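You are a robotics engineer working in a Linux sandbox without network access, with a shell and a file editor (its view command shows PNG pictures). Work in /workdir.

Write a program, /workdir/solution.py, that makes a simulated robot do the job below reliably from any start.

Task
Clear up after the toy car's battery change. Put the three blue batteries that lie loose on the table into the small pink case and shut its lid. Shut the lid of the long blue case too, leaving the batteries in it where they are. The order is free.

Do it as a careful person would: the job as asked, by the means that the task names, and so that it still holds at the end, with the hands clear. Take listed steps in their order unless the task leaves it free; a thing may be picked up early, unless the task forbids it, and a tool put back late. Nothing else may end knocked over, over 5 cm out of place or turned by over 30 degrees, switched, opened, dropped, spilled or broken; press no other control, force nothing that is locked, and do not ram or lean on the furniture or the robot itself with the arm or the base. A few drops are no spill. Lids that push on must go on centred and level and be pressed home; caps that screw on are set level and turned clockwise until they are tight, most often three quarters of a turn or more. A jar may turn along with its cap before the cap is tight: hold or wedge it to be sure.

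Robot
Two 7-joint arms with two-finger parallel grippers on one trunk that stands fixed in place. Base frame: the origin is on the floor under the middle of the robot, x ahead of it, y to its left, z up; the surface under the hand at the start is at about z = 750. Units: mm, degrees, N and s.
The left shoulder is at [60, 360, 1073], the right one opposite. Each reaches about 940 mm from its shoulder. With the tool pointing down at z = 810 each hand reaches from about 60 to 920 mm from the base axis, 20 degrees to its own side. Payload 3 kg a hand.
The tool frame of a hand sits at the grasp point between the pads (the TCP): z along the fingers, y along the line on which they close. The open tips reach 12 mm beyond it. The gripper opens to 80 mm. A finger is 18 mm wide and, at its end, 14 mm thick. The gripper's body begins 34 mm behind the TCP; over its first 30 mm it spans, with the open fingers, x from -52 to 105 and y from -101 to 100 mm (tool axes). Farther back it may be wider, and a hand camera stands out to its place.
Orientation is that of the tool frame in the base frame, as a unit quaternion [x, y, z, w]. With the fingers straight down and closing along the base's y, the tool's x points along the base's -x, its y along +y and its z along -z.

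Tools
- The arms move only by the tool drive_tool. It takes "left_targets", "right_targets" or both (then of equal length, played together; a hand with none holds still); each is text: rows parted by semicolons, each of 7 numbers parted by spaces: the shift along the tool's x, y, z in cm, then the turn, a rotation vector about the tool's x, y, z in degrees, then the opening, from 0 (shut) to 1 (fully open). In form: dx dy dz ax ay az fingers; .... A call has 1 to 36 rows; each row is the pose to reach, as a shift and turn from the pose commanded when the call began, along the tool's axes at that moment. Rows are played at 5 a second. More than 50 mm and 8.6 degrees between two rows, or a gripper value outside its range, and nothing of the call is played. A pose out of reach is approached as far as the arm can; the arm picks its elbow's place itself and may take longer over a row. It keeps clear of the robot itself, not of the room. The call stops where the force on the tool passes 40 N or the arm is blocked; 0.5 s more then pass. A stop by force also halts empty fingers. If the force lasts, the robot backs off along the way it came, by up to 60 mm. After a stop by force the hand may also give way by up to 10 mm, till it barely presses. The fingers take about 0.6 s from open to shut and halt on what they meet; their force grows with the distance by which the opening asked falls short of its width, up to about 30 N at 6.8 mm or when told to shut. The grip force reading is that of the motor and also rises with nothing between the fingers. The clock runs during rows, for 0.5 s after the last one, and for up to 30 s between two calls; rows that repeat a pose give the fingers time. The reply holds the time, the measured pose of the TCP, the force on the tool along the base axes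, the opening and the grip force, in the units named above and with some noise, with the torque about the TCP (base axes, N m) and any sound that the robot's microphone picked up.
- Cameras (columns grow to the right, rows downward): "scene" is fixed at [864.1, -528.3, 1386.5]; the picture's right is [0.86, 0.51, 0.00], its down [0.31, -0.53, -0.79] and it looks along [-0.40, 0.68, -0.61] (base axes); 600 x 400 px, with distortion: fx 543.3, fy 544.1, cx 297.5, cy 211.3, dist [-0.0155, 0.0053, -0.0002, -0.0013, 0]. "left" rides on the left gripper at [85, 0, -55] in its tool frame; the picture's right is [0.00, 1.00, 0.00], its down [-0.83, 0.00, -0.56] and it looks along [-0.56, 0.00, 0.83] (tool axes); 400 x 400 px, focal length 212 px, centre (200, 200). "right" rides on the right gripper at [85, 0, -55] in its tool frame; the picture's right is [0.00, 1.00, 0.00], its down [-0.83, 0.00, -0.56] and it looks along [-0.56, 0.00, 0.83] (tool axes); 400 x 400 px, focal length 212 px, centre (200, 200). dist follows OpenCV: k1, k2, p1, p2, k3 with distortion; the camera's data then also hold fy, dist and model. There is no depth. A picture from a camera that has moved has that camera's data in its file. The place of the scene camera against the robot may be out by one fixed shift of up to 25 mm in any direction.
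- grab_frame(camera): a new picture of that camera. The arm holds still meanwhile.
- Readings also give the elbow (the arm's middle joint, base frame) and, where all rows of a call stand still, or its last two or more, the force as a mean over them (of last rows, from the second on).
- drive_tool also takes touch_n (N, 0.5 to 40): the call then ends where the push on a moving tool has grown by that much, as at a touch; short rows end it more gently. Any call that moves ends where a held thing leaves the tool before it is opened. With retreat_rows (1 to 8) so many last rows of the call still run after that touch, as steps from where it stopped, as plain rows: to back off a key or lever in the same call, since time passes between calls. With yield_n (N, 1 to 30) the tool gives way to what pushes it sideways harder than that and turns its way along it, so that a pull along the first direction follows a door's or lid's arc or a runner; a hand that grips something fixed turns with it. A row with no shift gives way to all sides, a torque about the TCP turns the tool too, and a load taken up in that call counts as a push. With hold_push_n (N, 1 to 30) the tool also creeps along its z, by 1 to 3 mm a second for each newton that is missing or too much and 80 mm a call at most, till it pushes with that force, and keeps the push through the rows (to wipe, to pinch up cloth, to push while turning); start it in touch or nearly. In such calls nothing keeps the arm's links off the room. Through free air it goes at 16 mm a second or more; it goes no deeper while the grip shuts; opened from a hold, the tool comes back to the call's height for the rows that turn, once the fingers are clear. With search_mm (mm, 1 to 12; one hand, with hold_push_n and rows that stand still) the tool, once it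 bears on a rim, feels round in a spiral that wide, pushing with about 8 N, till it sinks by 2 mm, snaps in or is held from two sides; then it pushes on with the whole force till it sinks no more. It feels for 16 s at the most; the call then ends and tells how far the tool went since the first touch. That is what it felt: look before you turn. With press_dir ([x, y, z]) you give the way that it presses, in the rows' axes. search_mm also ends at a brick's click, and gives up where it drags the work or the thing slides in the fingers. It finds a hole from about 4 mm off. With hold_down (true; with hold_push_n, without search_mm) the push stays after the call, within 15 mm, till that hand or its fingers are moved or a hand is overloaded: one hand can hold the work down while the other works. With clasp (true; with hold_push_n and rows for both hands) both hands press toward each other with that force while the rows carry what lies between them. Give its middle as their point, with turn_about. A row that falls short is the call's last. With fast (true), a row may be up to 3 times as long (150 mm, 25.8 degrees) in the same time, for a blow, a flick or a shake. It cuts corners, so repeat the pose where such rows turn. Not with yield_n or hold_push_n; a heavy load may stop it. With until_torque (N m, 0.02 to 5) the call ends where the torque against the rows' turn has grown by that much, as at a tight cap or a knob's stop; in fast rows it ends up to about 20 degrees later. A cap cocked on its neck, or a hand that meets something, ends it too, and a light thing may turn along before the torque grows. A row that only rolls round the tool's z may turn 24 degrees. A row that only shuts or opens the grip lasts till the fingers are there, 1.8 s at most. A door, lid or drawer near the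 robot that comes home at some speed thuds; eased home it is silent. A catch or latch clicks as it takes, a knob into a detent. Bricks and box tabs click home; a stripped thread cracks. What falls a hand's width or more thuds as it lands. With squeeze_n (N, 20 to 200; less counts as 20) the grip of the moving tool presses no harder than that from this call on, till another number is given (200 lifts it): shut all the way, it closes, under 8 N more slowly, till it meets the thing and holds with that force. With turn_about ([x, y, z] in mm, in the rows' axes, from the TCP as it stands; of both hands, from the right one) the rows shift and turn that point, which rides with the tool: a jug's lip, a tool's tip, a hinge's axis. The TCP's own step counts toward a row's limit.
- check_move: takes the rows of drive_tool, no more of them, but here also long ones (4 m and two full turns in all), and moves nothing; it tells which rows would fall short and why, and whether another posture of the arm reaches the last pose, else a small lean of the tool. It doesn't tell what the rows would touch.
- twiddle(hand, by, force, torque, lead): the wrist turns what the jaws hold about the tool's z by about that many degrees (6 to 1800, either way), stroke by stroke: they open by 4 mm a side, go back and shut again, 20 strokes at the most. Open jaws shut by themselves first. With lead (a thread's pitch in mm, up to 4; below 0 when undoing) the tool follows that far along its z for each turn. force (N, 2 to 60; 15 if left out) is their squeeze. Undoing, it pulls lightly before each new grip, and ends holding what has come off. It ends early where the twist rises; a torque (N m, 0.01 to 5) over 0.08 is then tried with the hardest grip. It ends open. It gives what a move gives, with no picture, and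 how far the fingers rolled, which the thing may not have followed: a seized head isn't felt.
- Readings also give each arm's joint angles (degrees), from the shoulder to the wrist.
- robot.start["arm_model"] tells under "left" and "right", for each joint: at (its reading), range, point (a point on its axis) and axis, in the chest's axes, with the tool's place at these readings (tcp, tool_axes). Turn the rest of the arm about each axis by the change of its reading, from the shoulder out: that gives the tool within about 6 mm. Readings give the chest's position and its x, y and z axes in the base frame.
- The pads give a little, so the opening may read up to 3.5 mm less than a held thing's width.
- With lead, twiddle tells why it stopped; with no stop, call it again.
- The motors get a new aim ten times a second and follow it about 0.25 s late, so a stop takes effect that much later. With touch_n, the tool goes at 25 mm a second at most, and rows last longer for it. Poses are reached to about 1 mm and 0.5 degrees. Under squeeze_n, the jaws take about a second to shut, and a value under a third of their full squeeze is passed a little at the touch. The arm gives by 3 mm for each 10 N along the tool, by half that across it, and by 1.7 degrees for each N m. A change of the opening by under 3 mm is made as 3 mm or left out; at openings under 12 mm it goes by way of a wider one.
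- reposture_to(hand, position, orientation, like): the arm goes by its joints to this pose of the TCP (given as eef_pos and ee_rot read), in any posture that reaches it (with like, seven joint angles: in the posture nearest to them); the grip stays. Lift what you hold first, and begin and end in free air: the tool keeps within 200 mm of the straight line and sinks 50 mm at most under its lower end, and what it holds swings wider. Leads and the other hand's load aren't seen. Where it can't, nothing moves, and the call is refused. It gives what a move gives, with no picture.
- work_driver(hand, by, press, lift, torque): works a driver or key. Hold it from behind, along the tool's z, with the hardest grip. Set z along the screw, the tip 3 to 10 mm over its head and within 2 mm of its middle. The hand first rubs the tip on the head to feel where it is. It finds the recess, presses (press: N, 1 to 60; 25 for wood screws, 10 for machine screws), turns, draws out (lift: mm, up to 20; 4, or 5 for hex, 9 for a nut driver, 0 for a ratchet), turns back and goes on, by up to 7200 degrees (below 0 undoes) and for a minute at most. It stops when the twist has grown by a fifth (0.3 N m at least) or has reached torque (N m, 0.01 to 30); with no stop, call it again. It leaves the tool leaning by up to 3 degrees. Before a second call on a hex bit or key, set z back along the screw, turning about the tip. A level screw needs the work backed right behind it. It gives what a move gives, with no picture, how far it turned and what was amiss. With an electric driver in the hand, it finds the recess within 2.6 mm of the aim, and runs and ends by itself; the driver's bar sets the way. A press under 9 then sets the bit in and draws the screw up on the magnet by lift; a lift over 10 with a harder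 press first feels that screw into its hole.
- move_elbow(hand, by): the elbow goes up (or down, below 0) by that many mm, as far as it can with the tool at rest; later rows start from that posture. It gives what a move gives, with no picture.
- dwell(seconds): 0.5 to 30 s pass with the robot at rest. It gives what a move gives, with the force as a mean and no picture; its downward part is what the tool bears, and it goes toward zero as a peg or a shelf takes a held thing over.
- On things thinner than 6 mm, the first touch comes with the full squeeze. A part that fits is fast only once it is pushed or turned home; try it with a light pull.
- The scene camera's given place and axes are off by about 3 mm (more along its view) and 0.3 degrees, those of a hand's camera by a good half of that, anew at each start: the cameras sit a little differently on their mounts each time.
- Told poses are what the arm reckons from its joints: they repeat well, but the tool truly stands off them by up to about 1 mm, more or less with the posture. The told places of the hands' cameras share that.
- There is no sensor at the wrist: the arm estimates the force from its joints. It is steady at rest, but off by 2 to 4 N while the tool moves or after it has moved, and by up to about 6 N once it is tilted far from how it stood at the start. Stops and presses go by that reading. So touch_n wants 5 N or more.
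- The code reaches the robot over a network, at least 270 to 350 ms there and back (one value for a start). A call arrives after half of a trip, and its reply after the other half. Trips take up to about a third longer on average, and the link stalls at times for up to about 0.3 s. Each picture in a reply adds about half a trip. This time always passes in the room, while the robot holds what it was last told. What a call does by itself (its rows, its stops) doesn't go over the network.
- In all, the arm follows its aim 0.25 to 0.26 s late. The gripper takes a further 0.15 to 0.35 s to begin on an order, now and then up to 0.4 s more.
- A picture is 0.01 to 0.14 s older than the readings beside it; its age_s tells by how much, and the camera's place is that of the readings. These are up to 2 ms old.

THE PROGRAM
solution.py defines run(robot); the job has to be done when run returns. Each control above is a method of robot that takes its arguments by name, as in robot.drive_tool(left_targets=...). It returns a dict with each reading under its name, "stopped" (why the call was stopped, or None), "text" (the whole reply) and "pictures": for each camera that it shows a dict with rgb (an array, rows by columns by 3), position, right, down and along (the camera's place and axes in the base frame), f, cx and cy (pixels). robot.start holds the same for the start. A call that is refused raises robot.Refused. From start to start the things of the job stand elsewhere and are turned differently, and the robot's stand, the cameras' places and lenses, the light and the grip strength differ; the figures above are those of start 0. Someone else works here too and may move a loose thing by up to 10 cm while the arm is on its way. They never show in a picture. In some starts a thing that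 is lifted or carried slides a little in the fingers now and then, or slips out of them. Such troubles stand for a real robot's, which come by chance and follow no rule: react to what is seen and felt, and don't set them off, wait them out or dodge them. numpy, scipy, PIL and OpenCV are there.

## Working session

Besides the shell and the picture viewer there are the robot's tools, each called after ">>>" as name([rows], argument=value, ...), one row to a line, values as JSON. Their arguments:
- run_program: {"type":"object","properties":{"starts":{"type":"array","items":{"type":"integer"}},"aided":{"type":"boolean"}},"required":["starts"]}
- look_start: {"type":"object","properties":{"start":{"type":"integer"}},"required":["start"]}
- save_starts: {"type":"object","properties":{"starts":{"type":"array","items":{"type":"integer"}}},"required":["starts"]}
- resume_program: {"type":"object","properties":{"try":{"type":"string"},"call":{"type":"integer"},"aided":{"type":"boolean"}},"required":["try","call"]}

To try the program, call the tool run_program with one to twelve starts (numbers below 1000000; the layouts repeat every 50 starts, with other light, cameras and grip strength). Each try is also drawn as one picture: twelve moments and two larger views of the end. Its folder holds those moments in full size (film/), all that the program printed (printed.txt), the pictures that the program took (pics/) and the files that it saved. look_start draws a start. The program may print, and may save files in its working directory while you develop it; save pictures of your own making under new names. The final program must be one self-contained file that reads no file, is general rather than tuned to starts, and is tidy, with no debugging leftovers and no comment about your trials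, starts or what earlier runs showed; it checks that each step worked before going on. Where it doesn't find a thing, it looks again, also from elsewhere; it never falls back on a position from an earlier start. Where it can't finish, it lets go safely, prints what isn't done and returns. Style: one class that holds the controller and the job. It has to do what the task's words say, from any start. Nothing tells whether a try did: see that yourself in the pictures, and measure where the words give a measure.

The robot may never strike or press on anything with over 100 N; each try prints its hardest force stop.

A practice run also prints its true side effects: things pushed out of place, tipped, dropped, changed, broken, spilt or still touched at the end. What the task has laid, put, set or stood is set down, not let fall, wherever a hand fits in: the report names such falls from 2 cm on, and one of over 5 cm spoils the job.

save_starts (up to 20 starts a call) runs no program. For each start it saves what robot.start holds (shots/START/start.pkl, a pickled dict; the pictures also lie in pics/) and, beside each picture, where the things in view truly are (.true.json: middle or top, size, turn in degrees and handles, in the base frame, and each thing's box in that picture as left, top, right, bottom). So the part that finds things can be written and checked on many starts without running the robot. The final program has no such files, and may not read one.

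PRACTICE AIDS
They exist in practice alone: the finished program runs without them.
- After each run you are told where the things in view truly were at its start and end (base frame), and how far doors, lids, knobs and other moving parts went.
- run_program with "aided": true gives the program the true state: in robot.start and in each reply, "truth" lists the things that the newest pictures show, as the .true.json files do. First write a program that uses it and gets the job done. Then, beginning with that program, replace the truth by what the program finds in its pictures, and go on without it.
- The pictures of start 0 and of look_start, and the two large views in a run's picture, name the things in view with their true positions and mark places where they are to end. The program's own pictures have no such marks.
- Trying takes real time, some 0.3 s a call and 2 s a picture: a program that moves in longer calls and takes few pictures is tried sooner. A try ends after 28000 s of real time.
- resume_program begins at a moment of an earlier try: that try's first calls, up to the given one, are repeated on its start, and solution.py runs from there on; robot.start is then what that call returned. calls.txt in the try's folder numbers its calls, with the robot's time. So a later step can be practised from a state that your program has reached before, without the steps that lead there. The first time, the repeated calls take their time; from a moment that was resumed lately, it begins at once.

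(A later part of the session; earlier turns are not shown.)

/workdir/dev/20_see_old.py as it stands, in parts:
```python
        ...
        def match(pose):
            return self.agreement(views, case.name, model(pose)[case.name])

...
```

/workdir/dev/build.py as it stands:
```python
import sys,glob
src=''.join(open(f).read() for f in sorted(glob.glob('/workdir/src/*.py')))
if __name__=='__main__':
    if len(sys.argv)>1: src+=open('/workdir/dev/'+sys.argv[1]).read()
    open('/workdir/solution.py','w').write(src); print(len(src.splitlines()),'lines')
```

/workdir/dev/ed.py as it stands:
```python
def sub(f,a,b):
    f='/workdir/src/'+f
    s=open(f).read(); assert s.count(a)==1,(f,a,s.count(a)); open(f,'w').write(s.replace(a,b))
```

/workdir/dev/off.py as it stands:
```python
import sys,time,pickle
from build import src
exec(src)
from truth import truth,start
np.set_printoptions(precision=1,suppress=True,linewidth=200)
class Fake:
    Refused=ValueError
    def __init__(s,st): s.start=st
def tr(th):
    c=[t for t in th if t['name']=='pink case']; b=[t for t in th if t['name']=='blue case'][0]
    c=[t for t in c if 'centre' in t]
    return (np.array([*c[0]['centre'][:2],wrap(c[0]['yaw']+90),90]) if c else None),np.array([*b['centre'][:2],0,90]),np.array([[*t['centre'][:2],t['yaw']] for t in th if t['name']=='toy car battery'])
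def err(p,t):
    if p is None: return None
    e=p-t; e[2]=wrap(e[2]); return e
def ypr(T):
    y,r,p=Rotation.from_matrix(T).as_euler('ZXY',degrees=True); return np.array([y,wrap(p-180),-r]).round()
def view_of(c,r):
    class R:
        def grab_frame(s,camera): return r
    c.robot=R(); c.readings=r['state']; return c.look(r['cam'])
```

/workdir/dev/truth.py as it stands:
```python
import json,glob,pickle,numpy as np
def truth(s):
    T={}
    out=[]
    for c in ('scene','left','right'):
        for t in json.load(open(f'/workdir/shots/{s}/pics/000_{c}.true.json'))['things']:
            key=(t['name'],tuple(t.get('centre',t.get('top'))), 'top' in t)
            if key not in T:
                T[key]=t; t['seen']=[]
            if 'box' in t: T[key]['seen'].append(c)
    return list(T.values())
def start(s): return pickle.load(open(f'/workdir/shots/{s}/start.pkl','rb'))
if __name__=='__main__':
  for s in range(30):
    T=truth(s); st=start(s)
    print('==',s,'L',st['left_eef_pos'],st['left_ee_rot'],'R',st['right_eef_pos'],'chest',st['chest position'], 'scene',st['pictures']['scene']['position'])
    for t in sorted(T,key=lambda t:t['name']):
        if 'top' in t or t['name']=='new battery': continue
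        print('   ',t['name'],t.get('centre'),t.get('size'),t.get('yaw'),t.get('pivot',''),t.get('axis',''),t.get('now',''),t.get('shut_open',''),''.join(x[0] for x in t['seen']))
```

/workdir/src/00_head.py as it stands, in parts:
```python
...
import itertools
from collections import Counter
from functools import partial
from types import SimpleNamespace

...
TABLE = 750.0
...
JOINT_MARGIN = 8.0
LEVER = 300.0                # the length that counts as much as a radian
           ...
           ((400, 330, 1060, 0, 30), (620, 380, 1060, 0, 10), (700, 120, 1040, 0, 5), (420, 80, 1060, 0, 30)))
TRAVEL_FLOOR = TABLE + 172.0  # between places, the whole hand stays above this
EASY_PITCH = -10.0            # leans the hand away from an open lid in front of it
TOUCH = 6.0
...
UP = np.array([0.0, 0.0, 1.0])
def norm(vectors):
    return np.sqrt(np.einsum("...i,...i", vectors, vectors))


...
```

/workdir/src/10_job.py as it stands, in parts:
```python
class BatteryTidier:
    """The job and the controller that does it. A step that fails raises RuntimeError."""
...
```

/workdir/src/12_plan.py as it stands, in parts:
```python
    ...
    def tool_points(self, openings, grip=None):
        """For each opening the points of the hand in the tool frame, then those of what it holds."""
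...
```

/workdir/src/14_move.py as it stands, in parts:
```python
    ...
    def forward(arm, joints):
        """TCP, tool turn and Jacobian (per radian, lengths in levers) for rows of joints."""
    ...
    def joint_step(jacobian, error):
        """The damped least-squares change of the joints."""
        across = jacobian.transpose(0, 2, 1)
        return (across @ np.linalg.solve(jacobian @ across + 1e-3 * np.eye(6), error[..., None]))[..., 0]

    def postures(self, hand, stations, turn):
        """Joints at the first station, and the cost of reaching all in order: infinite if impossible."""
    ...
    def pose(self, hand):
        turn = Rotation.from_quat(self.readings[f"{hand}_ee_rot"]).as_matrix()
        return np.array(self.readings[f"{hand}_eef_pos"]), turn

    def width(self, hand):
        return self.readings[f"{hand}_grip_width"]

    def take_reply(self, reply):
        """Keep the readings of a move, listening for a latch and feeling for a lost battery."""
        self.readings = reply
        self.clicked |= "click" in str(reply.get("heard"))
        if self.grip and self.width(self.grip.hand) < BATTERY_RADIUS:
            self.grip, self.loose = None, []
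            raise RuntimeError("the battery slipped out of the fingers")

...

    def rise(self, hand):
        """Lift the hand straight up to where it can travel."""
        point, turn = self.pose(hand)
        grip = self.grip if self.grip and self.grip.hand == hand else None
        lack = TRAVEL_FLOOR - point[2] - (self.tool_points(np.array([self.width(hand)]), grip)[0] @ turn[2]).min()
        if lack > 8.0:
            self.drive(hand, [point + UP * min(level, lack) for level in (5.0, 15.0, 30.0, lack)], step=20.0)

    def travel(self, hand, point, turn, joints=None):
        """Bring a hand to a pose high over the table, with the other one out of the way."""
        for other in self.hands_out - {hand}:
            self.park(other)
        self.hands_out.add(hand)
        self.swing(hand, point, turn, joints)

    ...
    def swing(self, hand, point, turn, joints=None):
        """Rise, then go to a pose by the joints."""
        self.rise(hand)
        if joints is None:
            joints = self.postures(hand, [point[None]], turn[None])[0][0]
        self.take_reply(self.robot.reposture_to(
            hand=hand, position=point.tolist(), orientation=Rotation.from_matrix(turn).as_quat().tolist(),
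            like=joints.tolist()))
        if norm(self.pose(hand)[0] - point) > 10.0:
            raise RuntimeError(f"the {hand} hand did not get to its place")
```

```bash
cd /workdir; for r in 200 203 206 208 226; do echo "--- $r"; grep -E '^==|PLAN|!!' runs/016_start$r/log.txt | cut -c1-120 | sed 's/  */ /g'; done
```

```text
--- 200
== find the things
== shut the blue case
 PLAN right [ 644.1 -200.6 839. ] [180. 0. -0.] cost 0.3 open 0 drop 0.0 cpu 0.1
== pick up battery 1
 PLAN right [731.8 31.7 765.2] [-16. -10. -0.] cost 0.8 open 32 drop 0.0 cpu 0.1
== put down battery 1
 PLAN right [584.1 68.3 772.4] [134. -20. -0.] cost 2.1 open 14 drop 4.0 pink cpu 1.6
 PLAN right [581.6 70.3 778.1] [134. -20. -0.] cost 2.1 open 14 drop 4.4 pink cpu 1.7
== pick up battery 2
 PLAN left [605.3 200.8 766.2] [-139. -20. -0.] cost 1.4 open 32 drop 0.0 cpu 0.1
== put down battery 2
 PLAN left [559.2 47.7 771.9] [134. -25. -0.] cost 1.1 open 14 drop 2.0 pink cpu 1.1
== pick up battery 3
 PLAN left [762.7 152. 766.2] [-84. -20. -0.] cost 0.5 open 32 drop 0.0 cpu 0.0
== put down battery 3
 PLAN left [550.5 38.3 770.7] [134. -20. -0.] cost 1.7 open 14 drop 0.1 pink cpu 1.3
== shut the pink case
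 PLAN left [506.6 115.9 851.8] [-46. 0. -0.] cost 0.3 open 0 drop 0.0 cpu 0.1
== withdraw the left hand
--- 203
== find the things
== shut the blue case
 PLAN right [ 742.7 -251.2 839. ] [-180. 0. -0.] cost 0.3 open 0 drop 0.0 cpu 0.1
== pick up battery 1
 PLAN right [533.6 8.4 766.2] [155. -20. -0.] cost 0.7 open 32 drop 0.0 cpu 0.6
== put down battery 1
 PLAN right [722.7 96.3 771.8] [ 85. -25. -0.] cost 2.7 open 14 drop 2.2 pink cpu 0.7
== pick up battery 2
 PLAN right [577.4 165. 766.2] [-20. -20. -0.] cost 0.7 open 32 drop 0.0 cpu 0.4
== put down battery 2
 PLAN right [690.9 95.8 771.8] [ 85. -25. -0.] cost 2.0 open 14 drop 2.3 pink cpu 0.8
== pick up battery 3
 PLAN left [669.3 226.2 765.2] [-80. -10. -0.] cost 5.0 open 68 drop 0.0 cpu 0.1
== put down battery 3
 PLAN left [539.7 0. 765.1] [-0. 0. -0.] cost 0.2 open 50 drop 0.0 None cpu 0.1
== pick up battery 3
 PLAN right [539.4 -3.1 766.2] [ 91. -20. -0.] cost 1.2 open 32 drop 0.0 cpu 0.0
== put down battery 3
 PLAN right [682.5 94.8 772.5] [101. -25. -0.] cost 2.6 open 14 drop 2.2 pink cpu 1.1
== shut the pink case
 PLAN left [691.8 180.9 851.8] [-79. 0. -0.] cost 0.7 open 0 drop 0.0 cpu 0.0
== withdraw the left hand
--- 206
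== find the things
== shut the blue case
 PLAN right [ 743.3 -199.3 839. ] [ 0. 0. -0.] cost 0.3 open 0 drop 0.0 cpu 0.3
== pick up battery 1
 PLAN left [805.5 201.7 765.2] [ 41. -10. -0.] cost 1.0 open 32 drop 0.0 cpu 0.3
== put down battery 1
 PLAN left [761. 105. 773.9] [-80. -20. -0.] cost 2.0 open 14 drop 4.3 pink cpu 1.2
== pick up battery 2
 PLAN left [543.7 44. 766.2] [-79. -20. -0.] cost 0.6 open 32 drop 0.0 cpu 0.1
== put down battery 2
 PLAN left [729. 97.9 770.7] [-80. -20. 0.] cost 0.8 open 14 drop 0.0 pink cpu 0.7
== pick up battery 3
 PLAN left [929.6 226.6 766.8] [154. 40. -0.] cost 11.3 open 50 drop 0.0 cpu 0.1
== put down battery 3
 PLAN left [545.7 30.1 766.4] [-60. 40. 0.] cost 0.5 open 14 drop 0.0 None cpu 4.9
== pick up battery 3
 PLAN left [538.9 45.2 765.2] [-59. -10. -0.] cost 0.6 open 32 drop 0.0 cpu 0.0
== put down battery 3
 PLAN left [711.9 94.6 773.1] [-80. -20. -0.] cost 2.1 open 14 drop 4.1 pink cpu 1.9
== shut the pink case
 PLAN left [750.8 15.8 851.6] [-80. -10. -0.] cost 0.8 open 0 drop 0.0 cpu 0.0
== withdraw the left hand
--- 208
== find the things
== shut the blue case
 PLAN right [ 695.1 -301.1 839. ] [-0. 0. -0.] cost 0.3 open 0 drop 0.0 cpu 0.2
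== pick up battery 1
 PLAN left [817.1 108.2 856. ] [-168. 15. -0.] cost 1.0 open 50 drop 0.0 cpu 58.6
== pick up battery 1
 PLAN right [652.4 -68.5 766.2] [-180. -20. -0.] cost 1.2 open 32 drop 0.0 cpu 0.1
== put down battery 1
 PLAN right [824.9 34.1 773.4] [ 64. -30. 6.] cost 6.4 open 14 drop 4.2 pink cpu 0.3
== pick up battery 2
 PLAN right [522. 184.4 766.2] [143. -20. -0.] cost 0.9 open 32 drop 0.0 cpu 0.1
== put down battery 2
 PLAN right [800. 41.5 774.5] [ 71. -25. 18.] cost 7.1 open 14 drop 5.1 pink cpu 0.6
== pick up battery 3
 PLAN left [866.1 179.3 770.1] [104. 40. 5.] cost 9.3 open 50 drop 0.0 cpu 0.1
== put down battery 3
 PLAN left [801.1 40. 785.5] [80. 5. 18.] cost 8.3 open 14 drop 11.5 pink cpu 1.9
== shut the pink case
 PLAN left [826.1 144.1 847. ] [-40. -20. -0.] cost 2.6 open 0 drop 0.0 cpu 0.0
== withdraw the left hand
--- 226
== find the things
== shut the blue case
 PLAN right [ 700.9 -300.6 839. ] [60. 0. -0.] cost 0.8 open 0 drop 0.0 cpu 0.3
== pick up battery 1
 PLAN right [710.1 -84.6 765.2] [-60. -10. -0.] cost 0.3 open 32 drop 0.0 cpu 0.5
== put down battery 1
 PLAN right [ 766.5 -210.2 771.2] [-115. -15. -0.] cost 4.0 open 14 drop 2.1 pink cpu 9.4
== pick up battery 2
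 PLAN left [770.2 168.7 765.2] [ 44. -10. -0.] cost 3.5 open 32 drop 0.0 cpu 0.2
== put down battery 2
 PLAN left [539. 0.6 765.1] [-30. -10. -0.] cost 0.2 open 14 drop 0.0 None cpu 0.4
== pick up battery 2
 PLAN right [542.3 -0.5 765.2] [150. -10. 0.] cost 0.8 open 32 drop 0.0 cpu 0.1
== put down battery 2
 PLAN right [ 739.4 -196.9 770.4] [-115. -15. -0.] cost 3.3 open 14 drop 2.1 pink cpu 4.1
== pick up battery 3
 PLAN left [858.7 47.9 766.8] [160. 40. -0.] cost 5.5 open 32 drop 0.0 cpu 0.1
== put down battery 3
 PLAN left [503.4 -2. 766.6] [-30. 40. -0.] cost 0.3 open 14 drop 0.1 None cpu 0.5
== pick up battery 3
 PLAN right [501.4 -4.5 766.2] [150. -20. 0.] cost 0.8 open 32 drop 0.0 cpu 0.1
== put down battery 3
 PLAN right [ 728.9 -195.8 771. ] [-115. -20. -0.] cost 3.0 open 14 drop 0.1 pink cpu 2.1
== shut the pink case
 PLAN right [ 712.4 -283.7 851.8] [65. 0. -0.] cost 0.3 open 0 drop 0.0 cpu 0.1
 PLAN right [ 699.5 -283.5 848.4] [65. 0. -0.] cost 0.3 open 0 drop 0.0 cpu 0.1
== withdraw the right hand
```

```bash
cd /workdir; grep -nE 'refit pink|^==' runs/016_start226/log.txt | cut -c1-100 | sed 's/  */ /g'; tail -42 runs/016_start226/log.txt | cut -c1-170 | sed 's/  */ /g' | head -30
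```

```text
1:== find the things
27:== shut the blue case
45:== pick up battery 1
57:== put down battery 1
63: refit pink [ 746.4 -211. -115.4 90. ] true None match 0.75
68: refit pink [ 745.9 -210.8 -115.3 90. ] true None match 0.72
75: refit pink [ 746.5 -211.1 -115.1 90. ] true None match 0.70
77:== pick up battery 2
90:== put down battery 2
107:== pick up battery 2
120:== put down battery 2
126: refit pink [ 746.5 -210.6 -115.2 90. ] true None match 0.71
131: refit pink [ 746.2 -211.3 -115. 90. ] true None match 0.72
138: refit pink [ 746.6 -211. -115.2 90. ] true None match 0.62
140:== pick up battery 3
153:== put down battery 3
170:== pick up battery 3
183:== put down battery 3
189: refit pink [ 746.8 -211.1 -115.2 90. ] true None match 0.66
194: refit pink [ 745.9 -211.2 -114.8 90. ] true None match 0.64
201: refit pink [ 746.5 -211.3 -115.2 90. ] true None match 0.61
203:== shut the pink case
208: refit pink [ 736.4 -206. -115.4 95. ] true None match 0.81
213: refit pink [ 736.3 -205.8 -115.9 94.2] true None match 0.82
216: refit pink [ 736.3 -206.1 -115.9 93.8] true None match 0.84
225: refit pink [ 737.2 -204.2 -115.7 7.5] true None match 0.71
226:== withdraw the right hand
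#101 repos r 317.8 [729.2, -195.2, 938.7] [-115. -20. 0.] F [-0.7, 2.2, 0.3] w 13.0 J [ 58 64 -67 74 38 84 112] 
#102 pic31 right
 grip [ 1.3 -0. 10.1] -> [ 1.3 -0. 10.1] tilt -0
 refit pink [ 746.8 -211.1 -115.2 90. ] true None match 0.66
 loose packed [ 758. -209.4 244.2] [ 790.1 -221.7 243.7] true
#103 drive r 324.3 [728.6, -196.8, 836.2] [-115. -20. 0.] F [-0.8, 2.1, 0.5] w 13.0 J [ 56 70 -62 76 43 76 112] 
#104 pic32 right
 grip [ 1.3 -0. 10.1] -> [ 1.3 -0. 10.1] tilt -0
 refit pink [ 745.9 -211.2 -114.8 90. ] true None match 0.64
 loose packed [ 757.4 -209.1 243.4] [ 789.4 -221.5 244. ] true
#105 drive r 329.7 [728.9, -196.0, 770.6] [-115. -20. -0.] F [-1.4, 0.8, 1.7] w 13.0 J [ 55 76 -58 74 45 72 113] 
#106 drive r 330.9 [728.9, -196.0, 771.3] [-115. -20. -0.] F [-0.3, 1.3, -0.4] w 13.0 J [ 55 76 -58 74 45 72 113] 
#107 drive r 332.5 [729.0, -196.0, 771.4] [-115. -20. -0.] F [-0.4, 1.3, -0.2] w 19.0 J [ 55 76 -58 74 45 72 113] 
#108 drive r 335.4 [728.9, -196.0, 937.1] [-115. -20. -0.] F [-2.0, 2.1, -1.9] w 19.0 J [ 59 64 -68 74 40 84 111] 
#109 pic33 right
 refit pink [ 746.5 -211.3 -115.2 90. ] true None match 0.61
 loose packed [ 770.8 -215.2 245.6] [ 728.7 -201.4 65.6] [ 789.3 -221.3 241.1] true
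== shut the pink case
 PLAN right [ 712.4 -283.7 851.8] [65. 0. -0.] cost 0.3 open 0 drop 0.0 cpu 0.1
 travel right [ 712.4 -283.7 934. ] [65. 0. -0.] [ 6.7 27.1 0. 101.5 -0. 51.3 -58.1]
#110 repos r 341.4 [712.1, -283.7, 933.8] [65. 0. -0.] F [-1.3, 1.1, -2.6] w 19.0 J [ 7 27 0 102 0 52 -58] 
#111 pic34 right
 refit pink [ 736.4 -206. -115.4 95. ] true None match 0.81
 PLAN right [ 699.5 -283.5 848.4] [65. 0. -0.] cost 0.3 open 0 drop 0.0 cpu 0.1
 travel right [ 699.5 -283.5 934. ] [65. 0. -0.] [ 6.8 25.1 0. 104.8 -0. 50.1 -57.7]
#112 repos r 343.1 [699.5, -283.3, 934.0] [65. 0. -0.] F [0.1, 1.4, -1.3] w 19.0 J [ 7 25 0 105 0 50 -58] 
#113 pic35 right
 refit pink [ 736.3 -205.8 -115.9 94.2] true None match 0.82
#114 drive r 346.4 [698.8, -283.1, 913.6] [64. -0. -0.] F [-1.9, 0.1, -0.4] w 0.0 J [ 7 27 0 106 1 48 -58] 
#115 pic36 right
```

```bash
cd /workdir/dev; cat > dips.py <<'EOF'
import re,glob
from off import *
c=BatteryTidier(Fake(start(0)))
pts=c.tool_points(np.array([20.]))[0]
res=[]
for f in sorted(glob.glob('../runs/01[1-9]*/log.txt')):
    last={}
    for l in open(f):
        m=re.match(r'#(\d+) (\w+) ([lr]) ([\d.]+) (\[.*?\]) .* J \[(.*?)\]',l)
        if not m: continue
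        h='left' if m[3]=='l' else 'right'; J=np.array(m[6].split(),float); p=np.array(eval(m[5]))
        if m[2]=='repos' and h in last:
            J0,p0=last[h]; js=np.linspace(J0,J,41)
            tcp,T,_=c.forward(c.arms[h],js)
            off=np.linspace(p0-tcp[0],p-tcp[-1],41); tcp=tcp+off
            P=tcp[:,None]+pts@T.transpose(0,2,1)
            low=P[...,2].min(axis=1); k=low.argmin()
            tilt=np.degrees(np.arccos(-T[:,2,2])).max()
            res.append((low[k],f.split('/')[2],m[1],P[k,P[k,:,2].argmin()],tcp[:,2].min(),tilt,abs(J-J0).max(),abs(off).max()))
        last[h]=(J,p)
res.sort(key=lambda r:r[0])
print(len(res))
for r in res[:22]: print('%.0f'%r[0],r[1],'#'+r[2],r[3],'tcp %.0f tilt %.0f dJ %.0f off %.0f'%r[4:])
print(np.percentile([r[0] for r in res],[1,2,5,10,20,30,50]))
EOF
OMP_NUM_THREADS=1 python dips.py
```

```text
743
844 016_start226 #101 [ 641.5 -160.7  844.3] tcp 861 tilt 22 dJ 240 off 5
848 012_start55 #75 [506.2  48.6 848.3] tcp 866 tilt 15 dJ 173 off 5
848 016_start226 #110 [ 729.3 -293.9  848.4] tcp 866 tilt 19 dJ 169 off 8
852 016_start226 #67 [ 662.9 -155.5  852.3] tcp 867 tilt 15 dJ 232 off 9
860 012_start55 #66 [612.2  53.5 860.4] tcp 876 tilt 15 dJ 213 off 4
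861 016_start206 #66 [734.7  26.8 860.7] tcp 875 tilt 41 dJ 177 off 8
870 016_start226 #33 [ 762.1 -198.2  870.5] tcp 887 tilt 15 dJ 62 off 5
877 016_start226 #84 [685.8 -15.7 877.2] tcp 891 tilt 40 dJ 180 off 7
905 016_start206 #75 [567.9  25.2 904.7] tcp 920 tilt 39 dJ 67 off 9
906 016_start206 #59 [841.6 162.6 906.1] tcp 928 tilt 40 dJ 125 off 7
908 012_start79 #34 [752.1 115.8 908.3] tcp 923 tilt 31 dJ 200 off 3
910 016_start203 #42 [667.7 112.9 910.3] tcp 925 tilt 26 dJ 144 off 6
911 016_start208 #46 [733.9 -18.3 910.9] tcp 927 tilt 31 dJ 107 off 6
911 014_start167 #33 [535.4 164.8 911.4] tcp 926 tilt 20 dJ 215 off 3
912 016_start200 #64 [651.8  53.2 911.7] tcp 926 tilt 26 dJ 107 off 7
912 014_start166 #59 [644.3 236.  912. ] tcp 927 tilt 26 dJ 126 off 5
912 014_start166 #34 [634.8 286.1 912. ] tcp 928 tilt 21 dJ 236 off 4
912 016_start203 #49 [640.4 111.6 912.4] tcp 927 tilt 25 dJ 147 off 6
913 016_start216 #59 [646.9 236.4 912.5] tcp 927 tilt 25 dJ 118 off 8
913 013_start115 #40 [651.7 106.4 912.6] tcp 928 tilt 21 dJ 56 off 6
913 013_start102 #40 [723.3  76.  913.4] tcp 928 tilt 25 dJ 31 off 5
914 016_start216 #34 [632.8 285.8 913.6] tcp 929 tilt 20 dJ 236 off 5
[888.8 911.9 916.1 918.9 921.4 921.8 922.9]
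```

```bash
cd /workdir/dev; python - <<'EOF'
from ed import sub
sub('14_move.py','''    def rise(self, hand):
        """Lift the hand straight up to where it can travel."""
        point, turn = self.pose(hand)
        grip = self.grip if self.grip and self.grip.hand == hand else None
        lack = TRAVEL_FLOOR - point[2] - (self.tool_points(np.array([self.width(hand)]), grip)[0] @ turn[2]).min()
        if lack > 8.0:
''','''    def lack_of_height(self, hand, point, turn):
        """How far the hand and its load are under the height for travel, at one pose or several."""
        grip = self.grip if self.grip and self.grip.hand == hand else None
        heights = turn[..., 2, :] @ self.tool_points(np.array([self.width(hand)]), grip)[0].T
        return TRAVEL_FLOOR - point[..., 2] - heights.min(axis=-1)

    def rise(self, hand):
        """Lift the hand straight up to where it can travel."""
        point, turn = self.pose(hand)
        lack = self.lack_of_height(hand, point, turn)
        if lack > 8.0:
''')
sub('14_move.py','''        """Rise, then go to a pose by the joints."""
        self.rise(hand)
        if joints is None:
            joints = self.postures(hand, [point[None]], turn[None])[0][0]
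        self.take_reply(''','''        """Rise, then go to a pose by the joints; over a raised point where that way would sag."""
        self.rise(hand)
        if joints is None:
            joints = self.postures(hand, [point[None]], turn[None])[0][0]
        way = np.linspace(self.readings[f"{hand}_joint angles"], joints, 21)
        points, turns, _ = self.forward(self.arms[hand], way)
        lacks = self.lack_of_height(hand, points, turns)
        k = lacks.argmax()
        if lacks[k] > MAX_SAG:
            self.reposture(hand, points[k] + UP * (lacks[k] + MAX_SAG), turns[k], way[k])
        self.reposture(hand, point, turn, joints)

    def reposture(self, hand, point, turn, joints):
        self.take_reply(''')
sub('00_head.py','''TRAVEL_FLOOR = TABLE + 172.0  # between places, the whole hand stays above this
''','''TRAVEL_FLOOR = TABLE + 172.0  # between places, the whole hand stays above this,
MAX_SAG = 20.0                # or sinks this far under it at most
''')
EOF
python build.py; cat > dips2.py <<'EOF'
import re,glob
from off import *
c=BatteryTidier(Fake(start(0)))
def ik(h,p,T,j):
    arm=c.arms[h]; j=j[None].copy()
    for _ in range(60):
        tcp,now,J=c.forward(arm,j)
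        e=np.hstack([(p-tcp)/LEVER,Rotation.from_matrix(T@now.transpose(0,2,1)).as_rotvec()])
        j=np.clip(j+np.degrees(c.joint_step(J,e)),arm.low-JOINT_MARGIN,arm.high+JOINT_MARGIN)
    return j[0],norm(e)[0]
n=0
for f in sorted(glob.glob('../runs/01[1-9]*/log.txt')):
    last={}
    for l in open(f):
        m=re.match(r'#(\d+) (\w+) ([lr]) ([\d.]+) (\[.*?\]) .* J \[(.*?)\]',l)
        if not m: continue
        h='left' if m[3]=='l' else 'right'; J=np.array(m[6].split(),float)
        if m[2]=='repos' and h in last:
            way=np.linspace(last[h],J,21); P,T,_=c.forward(c.arms[h],way); L=c.lack_of_height(h,P,T); k=L.argmax(); n+=1
            if L[k]>MAX_SAG:
                via,e=ik(h,P[k]+UP*(L[k]+MAX_SAG),T[k],way[k])
                w2=np.vstack([np.linspace(last[h],via,21),np.linspace(via,J,21)])
                print(f.split('/')[2],m[1],'k',k,'sag %.0f -> %.0f'%(L[k],c.lack_of_height(h,*c.forward(c.arms[h],w2)[:2]).max()),'ik %.4f'%e)
        last[h]=J
print(n)
EOF
OMP_NUM_THREADS=1 python dips2.py
```

```text
1199 lines
011_start24 71 k 0 sag 20 -> 20 ik 0.0000
012_start55 66 k 11 sag 66 -> 12 ik 0.0000
012_start55 75 k 8 sag 76 -> 11 ik 0.0000
016_start206 59 k 11 sag 24 -> 0 ik 0.0000
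016_start206 66 k 12 sag 73 -> 24 ik 0.0000
016_start226 33 k 9 sag 51 -> 2 ik 0.0000
016_start226 67 k 8 sag 75 -> 19 ik 0.0000
016_start226 84 k 13 sag 48 -> 19 ik 0.0000
016_start226 101 k 8 sag 87 -> 28 ik 0.0000
016_start226 110 k 10 sag 78 -> 11 ik 0.0000
743
```

```bash
cd /workdir/dev; python - <<'EOF'
from ed import sub
sub('14_move.py','''            self.reposture(hand, points[k] + UP * (lacks[k] + MAX_SAG), turns[k], way[k])
''','''            with suppress(self.robot.Refused):
                self.reposture(hand, points[k] + UP * (lacks[k] + MAX_SAG), turns[k], way[k])
''')
sub('00_head.py','''from collections import Counter
''','''from collections import Counter
from contextlib import suppress
''')
sub('00_head.py','''TRAVEL_FLOOR = TABLE + 172.0  # between places, the whole hand stays above this,
MAX_SAG = 20.0                # or sinks this far under it at most
''','''TRAVEL_FLOOR = TABLE + 172.0  # between places, the whole hand travels above this
MAX_SAG = 20.0                # how far it may dip under that on the way
''')
EOF
python build.py tail.py
```

```text
1269 lines
```

>>> run_program(starts=[226,55,206], aided=true)

```text
start 226: the program ran to its end; ended at 376 s after 126 calls; force stops 0; side effects: none; picture: runs/017_start226/film.png
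truly, at the start (base frame, mm): toy car battery middle [861.0, 47.0, 757.0], turned 159.0 degrees; pink case top [745.0, -210.0, 754.0], turned 155.0 degrees; toy car battery middle [710.0, -85.0, 757.0], turned -61.0 degrees; toy car battery middle [770.0, 170.0, 757.0], turned -137.0 degrees; pink case lid middle [724.0, -255.0, 818.0], turned to 90.0 degrees (shut 0.0, open 95.0); blue case lid middle [663.0, -300.0, 808.0], turned to 90.0 degrees (shut 0.0, open 95.0); blue case middle [620.0, -300.0, 760.0], turned -90.0 degrees; new battery middle [600.0, -234.0, 761.0], turned -88.0 degrees; new battery middle [616.0, -236.0, 761.0], turned -91.0 degrees; new battery middle [633.0, -242.0, 761.0], turned 94.0 degrees; pink case middle [745.0, -210.0, 761.0], turned 155.0 degrees; plush bee middle [817.0, 317.0, 778.0]; notebook middle [730.0, -630.0, 756.0], turned -6.0 degrees
truly, at the end (base frame, mm): toy car battery middle [727.0, -200.0, 761.0], turned 64.0 degrees; pink case top [746.0, -209.0, 754.0], turned 155.0 degrees; toy car battery middle [786.0, -224.0, 761.0], turned -116.0 degrees; toy car battery middle [771.0, -217.0, 761.0], turned -116.0 degrees; pink case lid middle [747.0, -208.0, 777.0], turned to -0.0 degrees (shut 0.0, open 95.0); blue case lid middle [620.0, -300.0, 775.0], turned to -0.0 degrees (shut 0.0, open 95.0)
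truly, parts that move: pink case lid turns from 0 (shut) to 95 (open) degrees: 90 at the start, -0 to 90 on the way, -0 at the end; blue case lid turns from 0 (shut) to 95 (open) degrees: 90 at the start, -0 to 90 on the way, -0 at the end; reverse button slides from 0 (shut) to 2 (open) mm: -0 at the start, -0 to -0 on the way, -0 at the end; rear wheel pair turns from 0 (shut) to 360 (open) degrees: -0 at the start, -0 to -0 on the way, -0 at the end; front wheel pair turns from 0 (shut) to 360 (open) degrees: -0 at the start, -0 to -0 on the way, -0 at the end; test button slides from 0 (shut) to 3 (open) mm: -0 at the start, -0 to -0 on the way, -0 at the end; clear case lid turns from 0 (shut) to 95 (open) degrees: -0 at the start, -0 to -0 on the way, -0 at the end; forward button slides from 0 (shut) to 2 (open) mm: -0 at the start, -0 to -0 on the way, -0 at the end
Done: batteries packed, both lids shut.

start 55: the program ran to its end; ended at 269 s after 88 calls; force stops 0; side effects: none; picture: runs/017_start55/film.png
truly, at the start (base frame, mm): toy car battery middle [645.0, 71.0, 757.0], turned 166.0 degrees; pink case top [513.0, 8.0, 754.0], turned -3.0 degrees; toy car battery middle [747.0, 206.0, 757.0], turned -106.0 degrees; toy car battery middle [355.0, 141.0, 757.0], turned 151.0 degrees; pink case lid middle [516.0, 58.0, 818.0], turned to 90.0 degrees (shut 0.0, open 95.0); blue case lid middle [513.0, -200.0, 808.0], turned to 90.0 degrees (shut 0.0, open 95.0); rear wheel pair middle [708.0, -270.0, 764.0], turned to -0.0 degrees (shut 0.0, open 360.0); radio car middle [763.0, -270.0, 778.0], turned -90.0 degrees; front wheel pair middle [820.0, -270.0, 764.0], turned to -0.0 degrees (shut 0.0, open 360.0); new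 battery middle [483.0, -142.0, 761.0], turned 94.0 degrees; blue case middle [470.0, -200.0, 760.0], turned -90.0 degrees; new battery middle [466.0, -136.0, 761.0], turned -91.0 degrees; plush bee middle [667.0, 417.0, 778.0]; new battery middle [450.0, -134.0, 761.0], turned -88.0 degrees; test button middle [798.0, -448.0, 773.0], slid to -0.0 (shut 0.0, open 3.0); pink case middle [513.0, 8.0, 761.0], turned -3.0 degrees
truly, at the end (base frame, mm): toy car battery middle [560.0, 3.0, 761.0], turned 88.0 degrees; pink case top [515.0, 7.0, 754.0], turned -3.0 degrees; toy car battery middle [492.0, 4.0, 761.0], turned 87.0 degrees; toy car battery middle [537.0, 4.0, 761.0], turned 90.0 degrees; pink case lid middle [514.0, 6.0, 777.0], turned to -0.0 degrees (shut 0.0, open 95.0); blue case lid middle [470.0, -200.0, 775.0], turned to -0.0 degrees (shut 0.0, open 95.0); remote control middle [562.0, 540.0, 763.0], turned -86.0 degrees; notebook middle [580.0, -530.0, 756.0], turned -6.0 degrees; plastic pot plant middle [564.0, 634.0, 823.0], turned -90.0 degrees; plush bee middle [667.0, 417.0, 778.0]
truly, parts that move: pink case lid turns from 0 (shut) to 95 (open) degrees: 90 at the start, -0 to 90 on the way, -0 at the end; blue case lid turns from 0 (shut) to 95 (open) degrees: 90 at the start, -0 to 90 on the way, -0 at the end; rear wheel pair turns from 0 (shut) to 360 (open) degrees: -0 at the start, -0 to -0 on the way, -0 at the end; front wheel pair turns from 0 (shut) to 360 (open) degrees: -0 at the start, -0 to -0 on the way, -0 at the end; test button slides from 0 (shut) to 3 (open) mm: -0 at the start, -0 to -0 on the way, -0 at the end; reverse button slides from 0 (shut) to 2 (open) mm: -0 at the start, -0 to -0 on the way, -0 at the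 end; forward button slides from 0 (shut) to 2 (open) mm: -0 at the start, -0 to -0 on the way, -0 at the end; clear case lid turns from 0 (shut) to 95 (open) degrees: -0 at the start, -0 to -0 on the way, -0 at the end
Done: batteries packed, both lids shut.

start 206: the program ran to its end; ended at 288 s after 105 calls; force stops 0; side effects: none; picture: runs/017_start206/film.png
truly, at the start (base frame, mm): toy car battery middle [808.0, 203.0, 757.0], turned 37.0 degrees; pink case top [738.0, 94.0, 754.0], turned -171.0 degrees; toy car battery middle [937.0, 217.0, 757.0], turned -65.0 degrees; toy car battery middle [545.0, 41.0, 757.0], turned -81.0 degrees; pink case lid middle [746.0, 45.0, 818.0], turned to 90.0 degrees (shut 0.0, open 95.0); blue case lid middle [713.0, -200.0, 808.0], turned to 90.0 degrees (shut 0.0, open 95.0); blue case middle [670.0, -200.0, 760.0], turned -90.0 degrees; new battery middle [650.0, -134.0, 761.0], turned -88.0 degrees; new battery middle [666.0, -136.0, 761.0], turned -91.0 degrees; new battery middle [683.0, -142.0, 761.0], turned 94.0 degrees; rear wheel pair middle [895.0, -270.0, 764.0], turned to -0.0 degrees (shut 0.0, open 360.0); radio car middle [950.0, -270.0, 778.0], turned -90.0 degrees; notebook middle [780.0, -530.0, 756.0], turned -6.0 degrees; pink case middle [738.0, 94.0, 761.0], turned -171.0 degrees
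truly, at the end (base frame, mm): toy car battery middle [781.0, 104.0, 761.0], turned -81.0 degrees; pink case top [739.0, 94.0, 754.0], turned -171.0 degrees; toy car battery middle [710.0, 92.0, 761.0], turned 100.0 degrees; toy car battery middle [745.0, 96.0, 761.0], turned -80.0 degrees; pink case lid middle [738.0, 95.0, 777.0], turned to -0.0 degrees (shut 0.0, open 95.0); blue case lid middle [670.0, -200.0, 775.0], turned to -0.0 degrees (shut 0.0, open 95.0)
truly, parts that move: pink case lid turns from 0 (shut) to 95 (open) degrees: 90 at the start, -0 to 90 on the way, -0 at the end; blue case lid turns from 0 (shut) to 95 (open) degrees: 90 at the start, -0 to 90 on the way, -0 at the end; rear wheel pair turns from 0 (shut) to 360 (open) degrees: -0 at the start, -0 to -0 on the way, -0 at the end; reverse button slides from 0 (shut) to 2 (open) mm: -0 at the start, -0 to -0 on the way, -0 at the end; front wheel pair turns from 0 (shut) to 360 (open) degrees: -0 at the start, -0 to -0 on the way, -0 at the end; test button slides from 0 (shut) to 3 (open) mm: -0 at the start, -0 to -0 on the way, -0 at the end; clear case lid turns from 0 (shut) to 95 (open) degrees: -0 at the start, -0 to -0 on the way, -0 at the end; forward button slides from 0 (shut) to 2 (open) mm: -0 at the start, -0 to -0 on the way, -0 at the end
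Done: batteries packed, both lids shut.
```

```bash
cd /workdir/dev; python build.py; cd ..; python -m pyflakes solution.py 2>&1 | head; awk 'length>120' solution.py | wc -l; grep -nE 'truth|pickle|open\(|print\(' solution.py; md5sum solution.py
```

```text
1201 lines
python3.13: No module named pyflakes
0
162:        print("Not done: " + "; ".join(undone) if undone else "Done: batteries packed, both lids shut.")
188:            print(f"Could not {name}: {trouble}")
c2987ba2a3b3c49a8b399f7fd4965bba  solution.py
```

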